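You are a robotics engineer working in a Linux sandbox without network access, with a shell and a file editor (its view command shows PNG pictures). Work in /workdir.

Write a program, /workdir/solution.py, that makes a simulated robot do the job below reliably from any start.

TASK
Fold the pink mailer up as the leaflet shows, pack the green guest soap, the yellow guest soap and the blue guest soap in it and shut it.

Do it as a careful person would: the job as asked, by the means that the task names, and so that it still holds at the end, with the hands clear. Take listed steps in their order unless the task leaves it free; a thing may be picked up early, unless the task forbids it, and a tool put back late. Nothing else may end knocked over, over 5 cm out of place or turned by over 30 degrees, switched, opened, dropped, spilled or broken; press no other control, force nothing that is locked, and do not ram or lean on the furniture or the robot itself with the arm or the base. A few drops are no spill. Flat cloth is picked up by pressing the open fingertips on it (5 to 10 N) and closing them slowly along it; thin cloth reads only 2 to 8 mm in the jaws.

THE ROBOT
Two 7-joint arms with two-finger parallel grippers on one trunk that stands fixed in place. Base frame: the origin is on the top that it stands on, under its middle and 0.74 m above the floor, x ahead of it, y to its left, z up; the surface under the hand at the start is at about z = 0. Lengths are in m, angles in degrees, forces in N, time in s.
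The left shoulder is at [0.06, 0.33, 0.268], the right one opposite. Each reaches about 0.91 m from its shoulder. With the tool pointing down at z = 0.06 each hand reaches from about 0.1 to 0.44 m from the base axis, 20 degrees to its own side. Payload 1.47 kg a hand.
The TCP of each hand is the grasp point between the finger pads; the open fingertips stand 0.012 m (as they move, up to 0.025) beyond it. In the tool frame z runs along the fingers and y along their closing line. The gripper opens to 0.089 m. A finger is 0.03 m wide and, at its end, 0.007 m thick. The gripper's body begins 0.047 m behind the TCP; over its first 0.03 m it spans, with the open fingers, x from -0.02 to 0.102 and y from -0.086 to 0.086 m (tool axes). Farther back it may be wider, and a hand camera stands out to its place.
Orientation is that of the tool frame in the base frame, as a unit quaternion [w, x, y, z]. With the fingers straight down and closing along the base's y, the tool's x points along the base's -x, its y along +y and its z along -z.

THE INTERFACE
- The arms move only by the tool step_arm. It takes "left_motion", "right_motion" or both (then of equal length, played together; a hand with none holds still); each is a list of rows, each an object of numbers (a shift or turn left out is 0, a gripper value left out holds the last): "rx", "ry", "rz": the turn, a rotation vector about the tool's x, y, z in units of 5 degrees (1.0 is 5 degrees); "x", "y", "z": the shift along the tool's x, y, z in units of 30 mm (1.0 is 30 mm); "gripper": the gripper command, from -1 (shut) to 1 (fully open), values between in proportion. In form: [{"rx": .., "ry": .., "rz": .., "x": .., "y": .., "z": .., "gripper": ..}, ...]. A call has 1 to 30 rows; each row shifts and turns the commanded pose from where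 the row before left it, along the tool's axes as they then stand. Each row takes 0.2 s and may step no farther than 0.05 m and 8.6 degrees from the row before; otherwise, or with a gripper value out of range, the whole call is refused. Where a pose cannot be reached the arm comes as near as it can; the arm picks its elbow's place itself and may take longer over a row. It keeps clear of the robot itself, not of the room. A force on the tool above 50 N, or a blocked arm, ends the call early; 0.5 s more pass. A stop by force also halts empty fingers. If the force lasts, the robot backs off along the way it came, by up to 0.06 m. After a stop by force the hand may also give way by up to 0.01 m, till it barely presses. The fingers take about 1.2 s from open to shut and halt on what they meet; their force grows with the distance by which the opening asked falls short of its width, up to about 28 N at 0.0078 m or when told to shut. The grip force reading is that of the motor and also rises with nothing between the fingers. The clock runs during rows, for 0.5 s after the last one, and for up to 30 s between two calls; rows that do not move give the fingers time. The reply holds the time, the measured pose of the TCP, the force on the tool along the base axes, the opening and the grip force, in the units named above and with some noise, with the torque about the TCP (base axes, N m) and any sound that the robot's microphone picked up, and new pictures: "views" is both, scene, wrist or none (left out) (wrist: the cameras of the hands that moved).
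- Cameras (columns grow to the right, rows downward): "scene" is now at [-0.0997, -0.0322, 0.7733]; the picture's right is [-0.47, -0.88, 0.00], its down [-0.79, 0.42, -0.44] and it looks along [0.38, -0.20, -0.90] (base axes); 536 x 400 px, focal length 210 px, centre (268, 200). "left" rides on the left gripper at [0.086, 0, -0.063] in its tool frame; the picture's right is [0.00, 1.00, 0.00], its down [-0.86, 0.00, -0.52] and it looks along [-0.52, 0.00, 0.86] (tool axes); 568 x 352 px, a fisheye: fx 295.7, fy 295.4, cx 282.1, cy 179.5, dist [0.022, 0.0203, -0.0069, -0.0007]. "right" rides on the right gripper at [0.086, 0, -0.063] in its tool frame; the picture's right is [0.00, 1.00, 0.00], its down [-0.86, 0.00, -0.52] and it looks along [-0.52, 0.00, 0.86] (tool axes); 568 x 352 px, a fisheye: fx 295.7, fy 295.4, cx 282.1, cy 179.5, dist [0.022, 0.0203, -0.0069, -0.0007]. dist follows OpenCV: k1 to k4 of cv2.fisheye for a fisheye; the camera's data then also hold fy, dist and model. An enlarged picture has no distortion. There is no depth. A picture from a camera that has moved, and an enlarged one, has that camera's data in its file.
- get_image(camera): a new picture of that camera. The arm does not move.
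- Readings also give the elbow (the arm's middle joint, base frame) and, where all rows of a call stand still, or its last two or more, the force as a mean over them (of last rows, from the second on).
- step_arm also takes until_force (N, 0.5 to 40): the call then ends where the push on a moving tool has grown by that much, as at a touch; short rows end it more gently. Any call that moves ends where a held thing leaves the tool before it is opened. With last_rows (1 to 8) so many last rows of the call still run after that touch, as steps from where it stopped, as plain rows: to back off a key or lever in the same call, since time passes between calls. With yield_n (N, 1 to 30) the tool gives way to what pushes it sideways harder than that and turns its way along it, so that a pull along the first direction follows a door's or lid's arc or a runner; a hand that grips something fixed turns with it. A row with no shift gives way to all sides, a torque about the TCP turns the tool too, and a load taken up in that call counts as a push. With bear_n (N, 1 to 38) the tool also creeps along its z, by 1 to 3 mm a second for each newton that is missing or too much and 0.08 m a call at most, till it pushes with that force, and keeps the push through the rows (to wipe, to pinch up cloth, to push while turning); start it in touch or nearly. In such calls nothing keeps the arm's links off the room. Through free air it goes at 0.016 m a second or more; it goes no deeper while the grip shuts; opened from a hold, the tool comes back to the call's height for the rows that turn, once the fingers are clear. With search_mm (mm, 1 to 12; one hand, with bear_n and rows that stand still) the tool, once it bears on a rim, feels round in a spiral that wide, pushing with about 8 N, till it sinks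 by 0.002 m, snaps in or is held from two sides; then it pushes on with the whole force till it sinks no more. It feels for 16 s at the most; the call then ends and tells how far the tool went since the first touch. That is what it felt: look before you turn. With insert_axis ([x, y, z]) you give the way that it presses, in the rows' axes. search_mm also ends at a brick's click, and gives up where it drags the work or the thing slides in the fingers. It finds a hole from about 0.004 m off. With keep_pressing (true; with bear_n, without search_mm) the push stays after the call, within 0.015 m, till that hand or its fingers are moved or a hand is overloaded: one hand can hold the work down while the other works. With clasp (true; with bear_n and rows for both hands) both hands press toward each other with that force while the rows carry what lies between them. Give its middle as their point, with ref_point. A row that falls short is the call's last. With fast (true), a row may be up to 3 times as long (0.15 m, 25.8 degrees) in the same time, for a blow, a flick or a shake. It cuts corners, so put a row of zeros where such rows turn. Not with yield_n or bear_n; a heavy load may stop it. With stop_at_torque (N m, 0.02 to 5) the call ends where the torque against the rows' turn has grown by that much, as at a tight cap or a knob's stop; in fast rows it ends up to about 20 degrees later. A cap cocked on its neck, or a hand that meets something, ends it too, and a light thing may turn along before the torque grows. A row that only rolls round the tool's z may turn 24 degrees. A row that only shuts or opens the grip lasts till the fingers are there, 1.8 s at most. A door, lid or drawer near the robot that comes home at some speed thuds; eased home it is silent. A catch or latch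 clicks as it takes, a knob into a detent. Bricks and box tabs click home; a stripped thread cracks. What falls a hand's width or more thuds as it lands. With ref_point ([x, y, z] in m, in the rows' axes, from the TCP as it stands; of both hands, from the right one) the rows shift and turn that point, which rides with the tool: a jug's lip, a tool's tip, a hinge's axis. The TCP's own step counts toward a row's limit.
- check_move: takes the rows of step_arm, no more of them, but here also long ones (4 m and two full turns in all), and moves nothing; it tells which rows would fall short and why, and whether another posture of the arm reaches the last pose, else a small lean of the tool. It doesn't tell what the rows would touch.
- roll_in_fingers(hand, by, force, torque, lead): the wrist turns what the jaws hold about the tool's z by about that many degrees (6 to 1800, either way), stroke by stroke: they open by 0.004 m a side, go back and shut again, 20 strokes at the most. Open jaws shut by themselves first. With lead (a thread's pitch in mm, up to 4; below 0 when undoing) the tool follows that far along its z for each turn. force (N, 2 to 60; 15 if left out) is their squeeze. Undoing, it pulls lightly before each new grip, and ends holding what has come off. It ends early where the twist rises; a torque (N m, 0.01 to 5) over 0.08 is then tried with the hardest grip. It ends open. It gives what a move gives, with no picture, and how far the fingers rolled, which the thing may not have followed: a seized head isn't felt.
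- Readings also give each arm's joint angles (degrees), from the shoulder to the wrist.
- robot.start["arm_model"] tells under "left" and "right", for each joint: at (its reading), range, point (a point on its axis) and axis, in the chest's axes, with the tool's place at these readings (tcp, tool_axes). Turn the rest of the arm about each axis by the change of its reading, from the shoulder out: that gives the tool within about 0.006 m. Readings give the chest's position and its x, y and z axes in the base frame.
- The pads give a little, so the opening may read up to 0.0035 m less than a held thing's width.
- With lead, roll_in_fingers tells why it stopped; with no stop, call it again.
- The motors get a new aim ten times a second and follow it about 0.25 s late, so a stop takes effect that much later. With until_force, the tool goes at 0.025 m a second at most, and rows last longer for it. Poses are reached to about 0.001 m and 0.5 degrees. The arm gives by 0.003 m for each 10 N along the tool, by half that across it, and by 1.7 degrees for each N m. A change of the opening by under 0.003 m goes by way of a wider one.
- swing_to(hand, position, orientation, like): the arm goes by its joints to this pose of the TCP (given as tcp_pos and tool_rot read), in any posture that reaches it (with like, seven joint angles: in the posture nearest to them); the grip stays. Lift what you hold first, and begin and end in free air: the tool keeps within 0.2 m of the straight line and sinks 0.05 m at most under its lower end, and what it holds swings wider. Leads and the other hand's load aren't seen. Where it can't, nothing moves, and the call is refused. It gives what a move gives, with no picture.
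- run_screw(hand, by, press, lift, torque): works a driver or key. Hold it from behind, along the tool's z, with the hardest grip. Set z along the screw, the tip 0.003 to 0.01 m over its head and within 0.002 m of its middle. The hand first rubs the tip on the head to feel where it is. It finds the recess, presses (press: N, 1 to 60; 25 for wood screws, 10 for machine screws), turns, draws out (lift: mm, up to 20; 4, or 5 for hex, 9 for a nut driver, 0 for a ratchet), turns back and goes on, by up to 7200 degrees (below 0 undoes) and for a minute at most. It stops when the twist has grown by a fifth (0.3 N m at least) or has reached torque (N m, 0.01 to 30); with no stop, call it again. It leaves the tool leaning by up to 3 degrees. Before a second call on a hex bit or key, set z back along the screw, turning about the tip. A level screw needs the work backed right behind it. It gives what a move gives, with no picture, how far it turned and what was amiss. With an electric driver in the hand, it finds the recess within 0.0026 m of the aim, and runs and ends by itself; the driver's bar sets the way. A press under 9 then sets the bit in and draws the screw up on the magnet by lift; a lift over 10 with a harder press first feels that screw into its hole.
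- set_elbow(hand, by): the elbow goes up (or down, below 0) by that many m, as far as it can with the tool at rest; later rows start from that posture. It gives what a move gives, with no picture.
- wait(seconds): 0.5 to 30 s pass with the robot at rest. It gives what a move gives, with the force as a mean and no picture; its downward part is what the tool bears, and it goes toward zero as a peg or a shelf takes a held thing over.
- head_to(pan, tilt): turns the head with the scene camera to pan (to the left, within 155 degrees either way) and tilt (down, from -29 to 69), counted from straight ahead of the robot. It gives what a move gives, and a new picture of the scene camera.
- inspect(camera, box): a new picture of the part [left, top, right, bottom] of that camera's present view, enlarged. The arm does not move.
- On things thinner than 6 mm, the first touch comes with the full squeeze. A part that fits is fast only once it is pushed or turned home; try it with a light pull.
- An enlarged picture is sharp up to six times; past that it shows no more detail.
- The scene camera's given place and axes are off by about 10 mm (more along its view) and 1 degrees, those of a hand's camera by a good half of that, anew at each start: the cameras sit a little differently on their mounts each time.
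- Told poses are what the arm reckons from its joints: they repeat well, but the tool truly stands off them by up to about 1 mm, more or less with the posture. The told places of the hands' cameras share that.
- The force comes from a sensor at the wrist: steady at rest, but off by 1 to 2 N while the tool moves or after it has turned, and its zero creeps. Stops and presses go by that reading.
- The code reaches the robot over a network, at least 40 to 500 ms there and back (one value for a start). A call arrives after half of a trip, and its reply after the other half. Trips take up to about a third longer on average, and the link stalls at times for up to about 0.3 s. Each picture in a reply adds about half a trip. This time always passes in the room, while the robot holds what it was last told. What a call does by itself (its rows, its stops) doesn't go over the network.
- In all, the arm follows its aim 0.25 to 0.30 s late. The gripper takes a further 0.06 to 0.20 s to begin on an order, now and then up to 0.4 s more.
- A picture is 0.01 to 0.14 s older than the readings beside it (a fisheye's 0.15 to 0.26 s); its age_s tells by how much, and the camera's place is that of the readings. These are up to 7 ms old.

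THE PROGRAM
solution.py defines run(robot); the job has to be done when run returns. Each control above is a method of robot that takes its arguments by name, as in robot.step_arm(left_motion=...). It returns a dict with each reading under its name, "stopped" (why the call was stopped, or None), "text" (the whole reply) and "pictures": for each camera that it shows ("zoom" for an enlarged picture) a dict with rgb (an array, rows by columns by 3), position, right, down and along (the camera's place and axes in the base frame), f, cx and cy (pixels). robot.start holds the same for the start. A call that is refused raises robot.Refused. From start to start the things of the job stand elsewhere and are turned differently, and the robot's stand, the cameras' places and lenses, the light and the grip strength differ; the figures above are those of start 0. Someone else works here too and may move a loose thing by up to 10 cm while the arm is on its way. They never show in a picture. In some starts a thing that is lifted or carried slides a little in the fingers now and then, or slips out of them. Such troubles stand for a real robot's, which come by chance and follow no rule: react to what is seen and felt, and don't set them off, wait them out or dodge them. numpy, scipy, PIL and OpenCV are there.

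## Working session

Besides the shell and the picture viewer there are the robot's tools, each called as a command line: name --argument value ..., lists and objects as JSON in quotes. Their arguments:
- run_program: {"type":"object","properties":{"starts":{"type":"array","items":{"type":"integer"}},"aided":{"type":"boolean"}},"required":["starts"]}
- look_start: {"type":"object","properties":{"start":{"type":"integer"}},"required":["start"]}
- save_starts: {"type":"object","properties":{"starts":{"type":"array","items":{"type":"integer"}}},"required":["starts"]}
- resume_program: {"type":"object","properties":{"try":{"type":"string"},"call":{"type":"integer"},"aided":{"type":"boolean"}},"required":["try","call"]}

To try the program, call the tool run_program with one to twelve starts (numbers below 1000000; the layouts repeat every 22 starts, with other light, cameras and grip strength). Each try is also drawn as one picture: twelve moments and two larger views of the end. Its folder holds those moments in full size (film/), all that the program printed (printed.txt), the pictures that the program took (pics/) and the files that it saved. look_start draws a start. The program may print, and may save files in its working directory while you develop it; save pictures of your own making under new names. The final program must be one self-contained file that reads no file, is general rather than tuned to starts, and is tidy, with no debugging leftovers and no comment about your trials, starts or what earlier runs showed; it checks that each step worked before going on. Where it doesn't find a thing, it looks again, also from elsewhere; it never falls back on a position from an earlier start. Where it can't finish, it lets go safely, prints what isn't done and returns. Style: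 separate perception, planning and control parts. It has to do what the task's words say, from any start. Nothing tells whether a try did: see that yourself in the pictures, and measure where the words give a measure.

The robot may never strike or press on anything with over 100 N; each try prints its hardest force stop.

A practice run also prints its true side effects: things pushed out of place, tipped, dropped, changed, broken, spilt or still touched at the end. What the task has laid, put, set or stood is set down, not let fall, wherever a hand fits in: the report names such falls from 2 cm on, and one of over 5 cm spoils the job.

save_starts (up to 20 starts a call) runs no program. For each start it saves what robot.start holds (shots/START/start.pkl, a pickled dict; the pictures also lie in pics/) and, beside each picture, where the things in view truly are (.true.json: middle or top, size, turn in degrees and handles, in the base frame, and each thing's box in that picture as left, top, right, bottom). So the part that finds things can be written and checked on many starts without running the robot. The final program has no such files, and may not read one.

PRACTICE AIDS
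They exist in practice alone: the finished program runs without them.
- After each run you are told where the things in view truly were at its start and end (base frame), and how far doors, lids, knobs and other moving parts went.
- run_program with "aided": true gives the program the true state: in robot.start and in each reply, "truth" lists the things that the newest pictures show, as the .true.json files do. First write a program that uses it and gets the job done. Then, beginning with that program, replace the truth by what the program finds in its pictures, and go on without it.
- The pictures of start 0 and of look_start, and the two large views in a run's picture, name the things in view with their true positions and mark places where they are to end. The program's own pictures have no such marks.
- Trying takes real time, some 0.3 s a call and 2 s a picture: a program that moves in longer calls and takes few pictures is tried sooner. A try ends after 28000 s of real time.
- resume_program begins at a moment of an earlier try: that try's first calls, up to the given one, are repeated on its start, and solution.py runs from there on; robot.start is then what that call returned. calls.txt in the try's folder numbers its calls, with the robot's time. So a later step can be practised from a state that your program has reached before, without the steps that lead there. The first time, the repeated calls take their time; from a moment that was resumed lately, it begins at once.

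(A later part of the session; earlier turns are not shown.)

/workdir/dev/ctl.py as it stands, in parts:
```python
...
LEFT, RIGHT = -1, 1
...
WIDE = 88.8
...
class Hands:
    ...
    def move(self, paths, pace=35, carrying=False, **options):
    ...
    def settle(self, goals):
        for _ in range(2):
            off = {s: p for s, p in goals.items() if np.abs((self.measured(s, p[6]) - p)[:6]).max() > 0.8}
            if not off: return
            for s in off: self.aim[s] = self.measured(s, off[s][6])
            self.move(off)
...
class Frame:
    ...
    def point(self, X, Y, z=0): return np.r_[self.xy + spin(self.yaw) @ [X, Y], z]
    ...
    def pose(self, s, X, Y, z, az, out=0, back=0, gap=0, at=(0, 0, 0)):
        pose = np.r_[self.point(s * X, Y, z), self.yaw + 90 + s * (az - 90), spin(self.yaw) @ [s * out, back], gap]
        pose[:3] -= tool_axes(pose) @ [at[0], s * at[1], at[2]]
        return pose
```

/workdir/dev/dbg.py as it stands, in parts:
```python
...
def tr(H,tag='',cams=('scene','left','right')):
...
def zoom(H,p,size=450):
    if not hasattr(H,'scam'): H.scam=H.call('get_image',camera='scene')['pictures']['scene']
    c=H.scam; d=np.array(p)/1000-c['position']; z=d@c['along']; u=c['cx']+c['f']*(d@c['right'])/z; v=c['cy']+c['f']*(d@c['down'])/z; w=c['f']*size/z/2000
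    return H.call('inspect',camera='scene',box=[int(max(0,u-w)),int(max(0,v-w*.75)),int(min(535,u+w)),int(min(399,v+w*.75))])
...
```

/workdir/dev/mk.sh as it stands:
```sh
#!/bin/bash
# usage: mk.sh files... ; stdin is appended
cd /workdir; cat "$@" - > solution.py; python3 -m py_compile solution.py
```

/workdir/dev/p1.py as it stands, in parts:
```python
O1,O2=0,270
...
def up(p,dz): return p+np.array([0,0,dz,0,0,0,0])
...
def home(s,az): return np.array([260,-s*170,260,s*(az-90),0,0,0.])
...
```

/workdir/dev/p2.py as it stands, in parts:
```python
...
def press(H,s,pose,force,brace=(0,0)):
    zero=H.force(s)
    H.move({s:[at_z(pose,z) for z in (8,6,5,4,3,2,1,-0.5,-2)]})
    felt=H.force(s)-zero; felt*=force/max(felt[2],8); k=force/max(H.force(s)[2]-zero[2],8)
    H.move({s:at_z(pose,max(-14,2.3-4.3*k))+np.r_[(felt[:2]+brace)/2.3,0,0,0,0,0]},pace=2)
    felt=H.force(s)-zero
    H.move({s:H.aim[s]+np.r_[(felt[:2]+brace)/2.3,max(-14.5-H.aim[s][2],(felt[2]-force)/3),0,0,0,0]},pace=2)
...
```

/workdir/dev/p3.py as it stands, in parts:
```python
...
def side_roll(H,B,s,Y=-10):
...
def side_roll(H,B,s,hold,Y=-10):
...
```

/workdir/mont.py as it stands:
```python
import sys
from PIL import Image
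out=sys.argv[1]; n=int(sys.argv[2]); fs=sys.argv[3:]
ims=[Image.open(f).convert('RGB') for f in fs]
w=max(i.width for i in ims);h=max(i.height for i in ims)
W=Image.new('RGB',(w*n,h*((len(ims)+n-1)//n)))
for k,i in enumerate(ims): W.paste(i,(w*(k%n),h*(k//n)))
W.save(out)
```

resume_program --try "047_start16" --call 225 --aided true

```text
start 16: the program ran to its end; ended at 554 s after 69 calls; force stops 1, the hardest at 54 N; side effects: mailer right side is still touched; mailer right roll is still touched; mailer right inner is still touched; picture: runs/048_start16/film.png
truly, at the start (base frame, m): pink mailer middle [0.143, -0.045, 0.002], turned -88.0 degrees; green guest soap middle [0.342, 0.171, 0.01], turned -135.0 degrees; pink mailer inside top [0.147, -0.045, 0.003], turned -88.0 degrees; yellow guest soap middle [0.182, 0.256, 0.01], turned 6.0 degrees; blue guest soap middle [0.217, -0.326, 0.01], turned 120.0 degrees; mailer leaflet middle [0.503, -0.093, 0.133], turned -92.0 degrees; coffee soap bar middle [0.378, 0.33, 0.029], turned -92.0 degrees; pink mailer right lid wing middle [0.303, -0.15, 0.002], turned to 0.0 degrees (shut 90.0, open 0.0); pink mailer left lid wing middle [0.294, 0.072, 0.002], turned to 0.0 degrees (shut 90.0, open 0.0); pink mailer right back ear middle [0.225, -0.164, 0.002], turned to 0.0 degrees (shut 90.0, open 0.0); pink mailer tuck flap middle [0.371, -0.036, 0.002], turned to -0.0 degrees (shut 90.0, open 0.0); pink mailer lid middle [0.298, -0.039, 0.002], turned to -0.0 degrees (shut 90.0, open 0.0); pink mailer back wall middle [0.222, -0.042, 0.002], turned to -0.0 degrees (shut 90.0, open 0.0); pink mailer left back ear middle [0.215, 0.08, 0.002], turned to 0.0 degrees (shut 90.0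, open 0.0); pink mailer right outer wall middle [0.149, -0.175, 0.002], turned to -0.0 degrees (shut 90.0, open 0.0); pink mailer right wall top middle [0.15, -0.205, 0.002], turned to 0.0 degrees (shut 90.0, open 0.0)
truly, at the end (base frame, m): pink mailer middle [0.27, 0.076, 0.002], turned -89.0 degrees; pink mailer inside top [0.274, 0.076, 0.003], turned -89.0 degrees; yellow guest soap middle [0.173, 0.284, 0.01], turned 35.0 degrees; blue guest soap middle [0.217, -0.326, 0.01], turned 120.0 degrees; pink mailer right wall top middle [0.272, -0.023, 0.058], turned to 21.2 degrees (shut 90.0, open 0.0); pink mailer right inner wall middle [0.271, 0.002, 0.052], turned to 86.1 degrees (shut 90.0, open 0.0); pink mailer right outer wall middle [0.272, -0.026, 0.028], turned to 93.1 degrees (shut 90.0, open 0.0); pink mailer right front ear middle [0.233, -0.008, 0.028], turned to 138.4 degrees (shut 90.0, open 0.0); pink mailer left front ear middle [0.208, 0.196, 0.026], turned to -13.1 degrees (shut 90.0, open 0.0); pink mailer left outer wall middle [0.267, 0.206, 0.002], turned to 0.2 degrees (shut 90.0, open 0.0); pink mailer front wall middle [0.216, 0.075, 0.028], turned to 84.6 degrees (shut 90.0, open 0.0); pink mailer right back ear middle [0.318, -0.017, 0.034], turned to 104.5 degrees (shut 90.0, open 0.0); pink mailer left wall top middle [0.266, 0.236, 0.002], turned to 0.2 degrees (shut 90.0, open 0.0); pink mailer right lid wing middle [0.354, -0.033, 0.098], turned to 0.0 degrees (shut 90.0, open 0.0); pink mailer left back ear middle [0.334, 0.199, 0.022], turned to -6.5 degrees (shut 90.0, open 0.0); pink mailer back wall middle [0.335, 0.077, 0.024], turned to 59.0 degrees (shut 90.0, open 0.0)
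truly, parts that move: pink mailer right lid wing turns from 90 (shut) to 0 (open) degrees: 0 at the start, 0 to 0 on the way, 0 at the end; pink mailer left lid wing turns from 90 (shut) to 0 (open) degrees: 0 at the start, -0.5 to 0 on the way, -0.4 at the end; pink mailer right back ear turns from 90 (shut) to 0 (open) degrees: 0 at the start, -19.3 to 164 on the way, 104.5 at the end; pink mailer tuck flap turns from 90 (shut) to 0 (open) degrees: -0 at the start, -0 to 7.9 on the way, 1.4 at the end; pink mailer lid turns from 90 (shut) to 0 (open) degrees: -0 at the start, -0 to 11.8 on the way, 8.2 at the end; pink mailer back wall turns from 90 (shut) to 0 (open) degrees: -0 at the start, -0 to 144.5 on the way, 59 at the end; pink mailer left back ear turns from 90 (shut) to 0 (open) degrees: 0 at the start, -19.3 to 0 on the way, -6.5 at the end; pink mailer right outer wall turns from 90 (shut) to 0 (open) degrees: -0 at the start, -0 to 94.6 on the way, 93.1 at the end
 LFE=-13 RBE=164 RFE=-13
ear #14 l [-79.5,-19.3,2.2] F[-0.1,-1.4,17.5] g89.7 r [125.9,-0.5,90.6] F[0.1,0.9,0.0] g0.0
   T  #16 ([0.26, 0.066, 0.002], -90.0, 0) BW=77 FW=87 LBE=-8 LFE=-13 RBE=97 RFE=-13
ear #18 l [-79.5,-19.3,2.2] F[-0.2,-0.6,18.4] g89.7 r [67.3,-30.1,10.8] F[0.4,1.0,-0.3] g0.0
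   T  #20 ([0.26, 0.066, 0.002], -90.0, 0) BW=77 FW=83 LBE=-8 LFE=-13 RBE=97 RFE=172
ear #22 l [-79.5,-19.2,2.2] F[-0.4,-0.9,17.9] g89.7 r [126.2,-15.7,90.2] F[-0.3,0.4,-0.1] g0.0
   T  #24 ([0.26, 0.065, 0.002], -90.0, 0) BW=77 FW=83 LBE=-8 LFE=-13 RBE=97 RFE=102
   bear 6.6 1.6
   bear 7.9 4.5
   edge off 0.6 push 2.9
   T  #33 ([0.26, 0.066, 0.002], -90.0, 0) BW=77 FW=83 LBE=-8 LFE=-13 ROW=39
lid #35 l [-79.3,-20.0,2.0] F[0.8,-1.2,17.7] g89.7 r [61.1,35.3,183.6] F[1.0,3.5,0.0] g0.0
   T  #37 ([0.259, 0.065, 0.002], -90.0, 0) BW=91 FW=83 L=10 LBE=-8 LFE=-13 TF=8
fw #40 l [-79.6,-19.8,1.9] F[-0.5,0.7,17.9] g89.7 r [71.7,-66.1,43.2] F[0.2,-3.2,1.9] g0.0
   T  #42 ([0.26, 0.065, 0.002], -90.0, 0) BW=86 FW=93 LBE=-8 LFE=-13 RBE=97 RFE=102 ROW=39
   T  #46 ([0.26, 0.065, 0.002], -90.0, 0) BW=86 FW=88 L=8 LBE=-8 LFE=-13 RFE=102 ROW=39
180 #52 l [-81.1,-20.0,1.7] F[-2.8,0.5,18.3] g90.0 r [86.3,-7.5,66.2] F[11.9,0.8,9.7] g56.4
   T  #54 ([0.264, 0.068, 0.002], -88.0, 0) FW=88 LBE=-7 LFE=-13 RBE=97 RFE=102 RIW=20 ROW=81 RWT=64
205 #55 l [-81.9,-20.2,1.3] F[-2.5,-1.4,17.0] g90.3 r [76.1,-6.7,51.6] F[-5.4,3.1,10.7] g56.7
   T  #57 ([0.265, 0.069, 0.002], -87.0, 0) FW=88 LBE=-7 LFE=-13 RBE=102 RFE=102 RIW=69 ROW=90 RWT=27
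  #58 stopped in row 3 (left hand): the held thing left the tool; the commanded pose is now the measured one
g40 #61 l [-80.2,-20.7,19.7] F[0.4,0.1,-0.3] g88.5 r [77.2,-6.8,53.1] F[2.0,-1.0,15.1] g42.9
   T  #63 ([0.266, 0.071, 0.002], -88.0, 0) BW=52 FW=87 LBE=-6 LFE=-13 RBE=105 RFE=136 RIW=74 ROW=92 RWT=24
  #64 stopped in row 6 (right hand): the held thing left the tool; the commanded pose is now the measured one
g28 #65 l [-80.2,-20.7,19.7] F[0.4,0.1,-0.5] g88.5 r [77.3,-6.7,52.3] F[-5.9,-6.8,40.5] g31.2
   T  #67 ([0.267, 0.074, 0.002], -88.0, 0) FW=85 LBE=-6 LFE=-13 RBE=109 RFE=169 RIW=75 ROW=95 RWT=27
  #68 stopped in row 9 (right hand): the force on the tool passed its limit at 54 N (the readings are from after the stop); the commanded pose is now the measured one
TROUBLE stopped in row 9 (right hand): the force on the tool passed its limit at 54 N (the readings are from after the stop); the commanded pose is now the measured one [195, 445, 434, 135]
```

```bash
cd /workdir && ls runs/048_start16/pics/*right.png | tail -4 | head -2 | xargs python3 mont.py pics/m1.png 2
```

```text
(no output)
```

View /workdir/pics/m1.png

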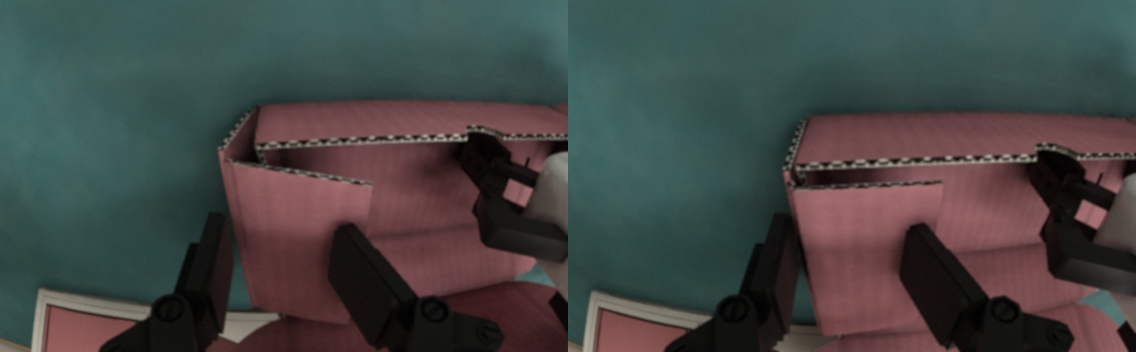

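```bash
cd /workdir && dev/mk.sh dev/ctl.py dev/dbg.py dev/p1.py dev/p2.py dev/p3.py <<'EOF'
def main(H):
    B=tr(H); H.aim[LEFT][6]=WIDE
    H.move({LEFT:up(H.aim[LEFT],25)},pace=5); hold=B.pose(LEFT,80,-22,12,O2,gap=WIDE); H.settle({LEFT:hold}); press(H,LEFT,hold,20)
    H.move({RIGHT:up(H.aim[RIGHT],40)}); H.move({RIGHT:B.pose(RIGHT,220,-20,120,O2)})
    side_roll(H,B,RIGHT,hold,-24)
    H.move({RIGHT:[up(H.aim[RIGHT],100),home(RIGHT,O2)]}); tr(H); zoom(H,B.point(80,0,30),250)
EOF
```

```text
(no output)
```

resume_program --try "048_start16" --call 271 --aided true

```text
start 16: the program ran to its end; ended at 579 s after 51 calls; force stops 0; side effects: none; picture: runs/049_start16/film.png
truly, at the start (base frame, m): pink mailer middle [0.143, -0.045, 0.002], turned -88.0 degrees; green guest soap middle [0.342, 0.171, 0.01], turned -135.0 degrees; pink mailer inside top [0.147, -0.045, 0.003], turned -88.0 degrees; yellow guest soap middle [0.182, 0.256, 0.01], turned 6.0 degrees; blue guest soap middle [0.217, -0.326, 0.01], turned 120.0 degrees; mailer leaflet middle [0.503, -0.093, 0.133], turned -92.0 degrees; coffee soap bar middle [0.378, 0.33, 0.029], turned -92.0 degrees; pink mailer right lid wing middle [0.303, -0.15, 0.002], turned to 0.0 degrees (shut 90.0, open 0.0); pink mailer left lid wing middle [0.294, 0.072, 0.002], turned to 0.0 degrees (shut 90.0, open 0.0); pink mailer right back ear middle [0.225, -0.164, 0.002], turned to 0.0 degrees (shut 90.0, open 0.0); pink mailer tuck flap middle [0.371, -0.036, 0.002], turned to -0.0 degrees (shut 90.0, open 0.0); pink mailer lid middle [0.298, -0.039, 0.002], turned to -0.0 degrees (shut 90.0, open 0.0); pink mailer back wall middle [0.222, -0.042, 0.002], turned to -0.0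 degrees (shut 90.0, open 0.0); pink mailer left back ear middle [0.215, 0.08, 0.002], turned to 0.0 degrees (shut 90.0, open 0.0); pink mailer right outer wall middle [0.149, -0.175, 0.002], turned to -0.0 degrees (shut 90.0, open 0.0); pink mailer right wall top middle [0.15, -0.205, 0.002], turned to 0.0 degrees (shut 90.0, open 0.0)
truly, at the end (base frame, m): pink mailer middle [0.258, 0.052, 0.002], turned -89.0 degrees; green guest soap middle [0.251, 0.5, 0.01], turned -135.0 degrees; pink mailer inside top [0.262, 0.052, 0.003], turned -89.0 degrees; yellow guest soap middle [0.174, 0.283, 0.01], turned 32.0 degrees; blue guest soap middle [0.217, -0.326, 0.01], turned 120.0 degrees; pink mailer left front ear middle [0.199, 0.173, 0.026], turned to -13.1 degrees (shut 90.0, open 0.0); pink mailer left outer wall middle [0.256, 0.182, 0.002], turned to 0.9 degrees (shut 90.0, open 0.0); pink mailer left wall top middle [0.255, 0.212, 0.003], turned to 1.1 degrees (shut 90.0, open 0.0); pink mailer left back ear middle [0.313, 0.175, 0.026], turned to -8.3 degrees (shut 90.0, open 0.0); pink mailer front wall middle [0.206, 0.051, 0.028], turned to 87.6 degrees (shut 90.0, open 0.0); pink mailer left inner wall middle [0.255, 0.241, 0.004], turned to 1.2 degrees (shut 90.0, open 0.0); pink mailer left lid wing middle [0.31, 0.164, 0.105], turned to -0.4 degrees (shut 90.0, open 0.0); pink mailer back wall middle [0.312, 0.053, 0.028], turned to 85.2 degrees (shut 90.0, open 0.0); pink mailer lid middle [0.312, 0.053, 0.104], turned to 7.3 degrees (shut 90.0, open 0.0); pink mailer tuck flap middle [0.308, 0.053, 0.177], turned to 1.3 degrees (shut 90.0, open 0.0); pink mailer right front ear middle [0.23, -0.049, 0.028], turned to 89.0 degrees (shut 90.0,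 open 0.0)
truly, parts that move: pink mailer right lid wing turns from 90 (shut) to 0 (open) degrees: 0 at the start, 0 to 0 on the way, 0 at the end; pink mailer left lid wing turns from 90 (shut) to 0 (open) degrees: 0 at the start, -0.4 to 0 on the way, -0.4 at the end; pink mailer right back ear turns from 90 (shut) to 0 (open) degrees: 0 at the start, -7.7 to 164 on the way, 88.5 at the end; pink mailer tuck flap turns from 90 (shut) to 0 (open) degrees: -0 at the start, -0 to 7.9 on the way, 1.3 at the end; pink mailer lid turns from 90 (shut) to 0 (open) degrees: -0 at the start, -0 to 10 on the way, 7.3 at the end; pink mailer back wall turns from 90 (shut) to 0 (open) degrees: -0 at the start, -0 to 91.2 on the way, 85.2 at the end; pink mailer left back ear turns from 90 (shut) to 0 (open) degrees: 0 at the start, -8.3 to 0 on the way, -8.3 at the end; pink mailer right outer wall turns from 90 (shut) to 0 (open) degrees: -0 at the start, -0 to 90.7 on the way, 88.8 at the end
   T  #3 ([0.26, 0.065, 0.002], -90.0, 0) BW=86 FW=88 L=8 LBE=-8 LFE=-13 RFE=102 ROW=39
180 #14 l [-80.1,-21.4,2.3] F[-0.4,-1.5,18.4] g89.1 r [83.9,-23.5,61.7] F[1.1,0.8,1.5] g54.3
   T  #16 ([0.259, 0.065, 0.002], -90.0, 0) BW=86 FW=88 LBE=-8 LFE=-13 RBE=97 RFE=102 RIW=12 ROW=91 RWT=72
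205 #17 l [-79.5,-21.4,2.3] F[-1.5,0.0,18.6] g89.1 r [82.0,-24.0,43.4] F[-0.6,1.6,1.8] g54.3
   T  #19 ([0.259, 0.065, 0.002], -90.0, 0) BW=86 FW=88 LBE=-8 LFE=-13 RBE=97 RFE=102 RIW=12 ROW=90 RWT=94
g40 #22 l [-79.7,-21.1,20.2] F[0.5,0.2,-0.4] g88.5 r [85.9,-23.4,40.2] F[0.5,0.2,3.9] g40.5
   T  #24 ([0.259, 0.063, 0.002], -90.0, 0) BW=86 FW=88 LBE=-8 LFE=-13 RBE=95 RFE=101 RIW=18 ROW=91 RWT=94
  #25 stopped in row 5 (right hand): the held thing left the tool; the commanded pose is now the measured one
g28 #26 l [-79.7,-21.1,20.2] F[0.4,-0.0,-0.1] g88.5 r [91.2,-23.5,34.6] F[0.9,0.1,4.8] g28.5
   T  #28 ([0.259, 0.064, 0.002], -90.0, 0) FW=88 LBE=-8 LFE=-13 RBE=94 RFE=96 RIW=35 ROW=91 RWT=98
  #29 stopped in row 4 (right hand): the held thing left the tool; the commanded pose is now the measured one
g18 #30 l [-79.7,-21.1,20.2] F[0.4,-0.0,-0.3] g88.5 r [95.8,-23.2,27.4] F[2.1,0.9,7.6] g20.1
   T  #32 ([0.259, 0.064, 0.002], -90.0, 0) FW=88 LBE=-8 LFE=-13 RBE=93 RFE=94 RIW=58 ROW=90 RWT=99
g13 #33 l [-79.7,-21.1,20.2] F[0.5,-0.1,0.0] g88.5 r [96.2,-22.6,24.5] F[7.7,-4.7,30.5] g20.4
   T  #35 ([0.259, 0.064, 0.002], -89.0, 0) FW=88 LBE=-8 LFE=-13 RBE=90 RFE=92 RIW=60 ROW=90 RWT=98
shut #37 l [-79.7,-21.1,20.2] F[0.6,-0.4,-0.2] g88.5 r [95.9,-22.3,23.8] F[9.3,-5.6,36.2] g20.4
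   T  #39 ([0.259, 0.064, 0.002], -89.0, 0) FW=88 LBE=-8 LFE=-13 RBE=90 RFE=91 RIW=61 ROW=90 RWT=98
down #40 l [-79.8,-21.1,20.3] F[0.5,-0.3,-0.2] g88.5 r [95.4,-21.3,20.0] F[9.8,-6.6,43.0] g21.6
   T  #42 ([0.259, 0.064, 0.002], -89.0, 0) FW=88 LBE=-8 LFE=-13 RBE=90 RFE=91 RIW=62 ROW=89 RWT=98
open #43 l [-79.7,-21.1,20.2] F[0.4,-0.1,-0.4] g88.5 r [97.5,-23.0,7.1] F[-2.1,0.8,4.4] g26.1
   T  #45 ([0.258, 0.06, 0.002], -89.0, 0) FW=88 LBE=-8 LFE=-13 RBE=89 RFE=89 RIW=63 ROW=89 RWT=97
   T  #49 ([0.258, 0.052, 0.002], -89.0, 0) BW=85 FW=88 L=7 LBE=-8 LFE=-13 RBE=88 RFE=89
```

```bash
cd /workdir && ls runs | tail -5 && ls runs/049_start16 runs/049_start16/pics | head -60
```

```text
045_start16
046_start16
047_start16
048_start16
049_start16
runs/049_start16:
calls.txt
film
film.png
pics
printed.txt
solution.py

runs/049_start16/pics:
325_right.json
325_right.png
326_scene.json
326_scene.png
327_left.json
327_left.png
328_right.json
328_right.png
340_scene.json
340_scene.png
341_right.json
341_right.png
343_scene.json
343_scene.png
344_right.json
344_right.png
348_scene.json
348_scene.png
349_right.json
349_right.png
352_scene.json
352_scene.png
353_right.json
353_right.png
356_scene.json
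356_scene.png
357_right.json
357_right.png
359_scene.json
359_scene.png
360_right.json
360_right.png
363_scene.json
363_scene.png
364_right.json
364_right.png
366_scene.json
366_scene.png
367_right.json
367_right.png
369_scene.json
369_scene.png
370_right.json
370_right.png
372_scene.json
372_scene.png
373_left.json
373_left.png
374_right.json
374_right.png
375_zoom.json
```

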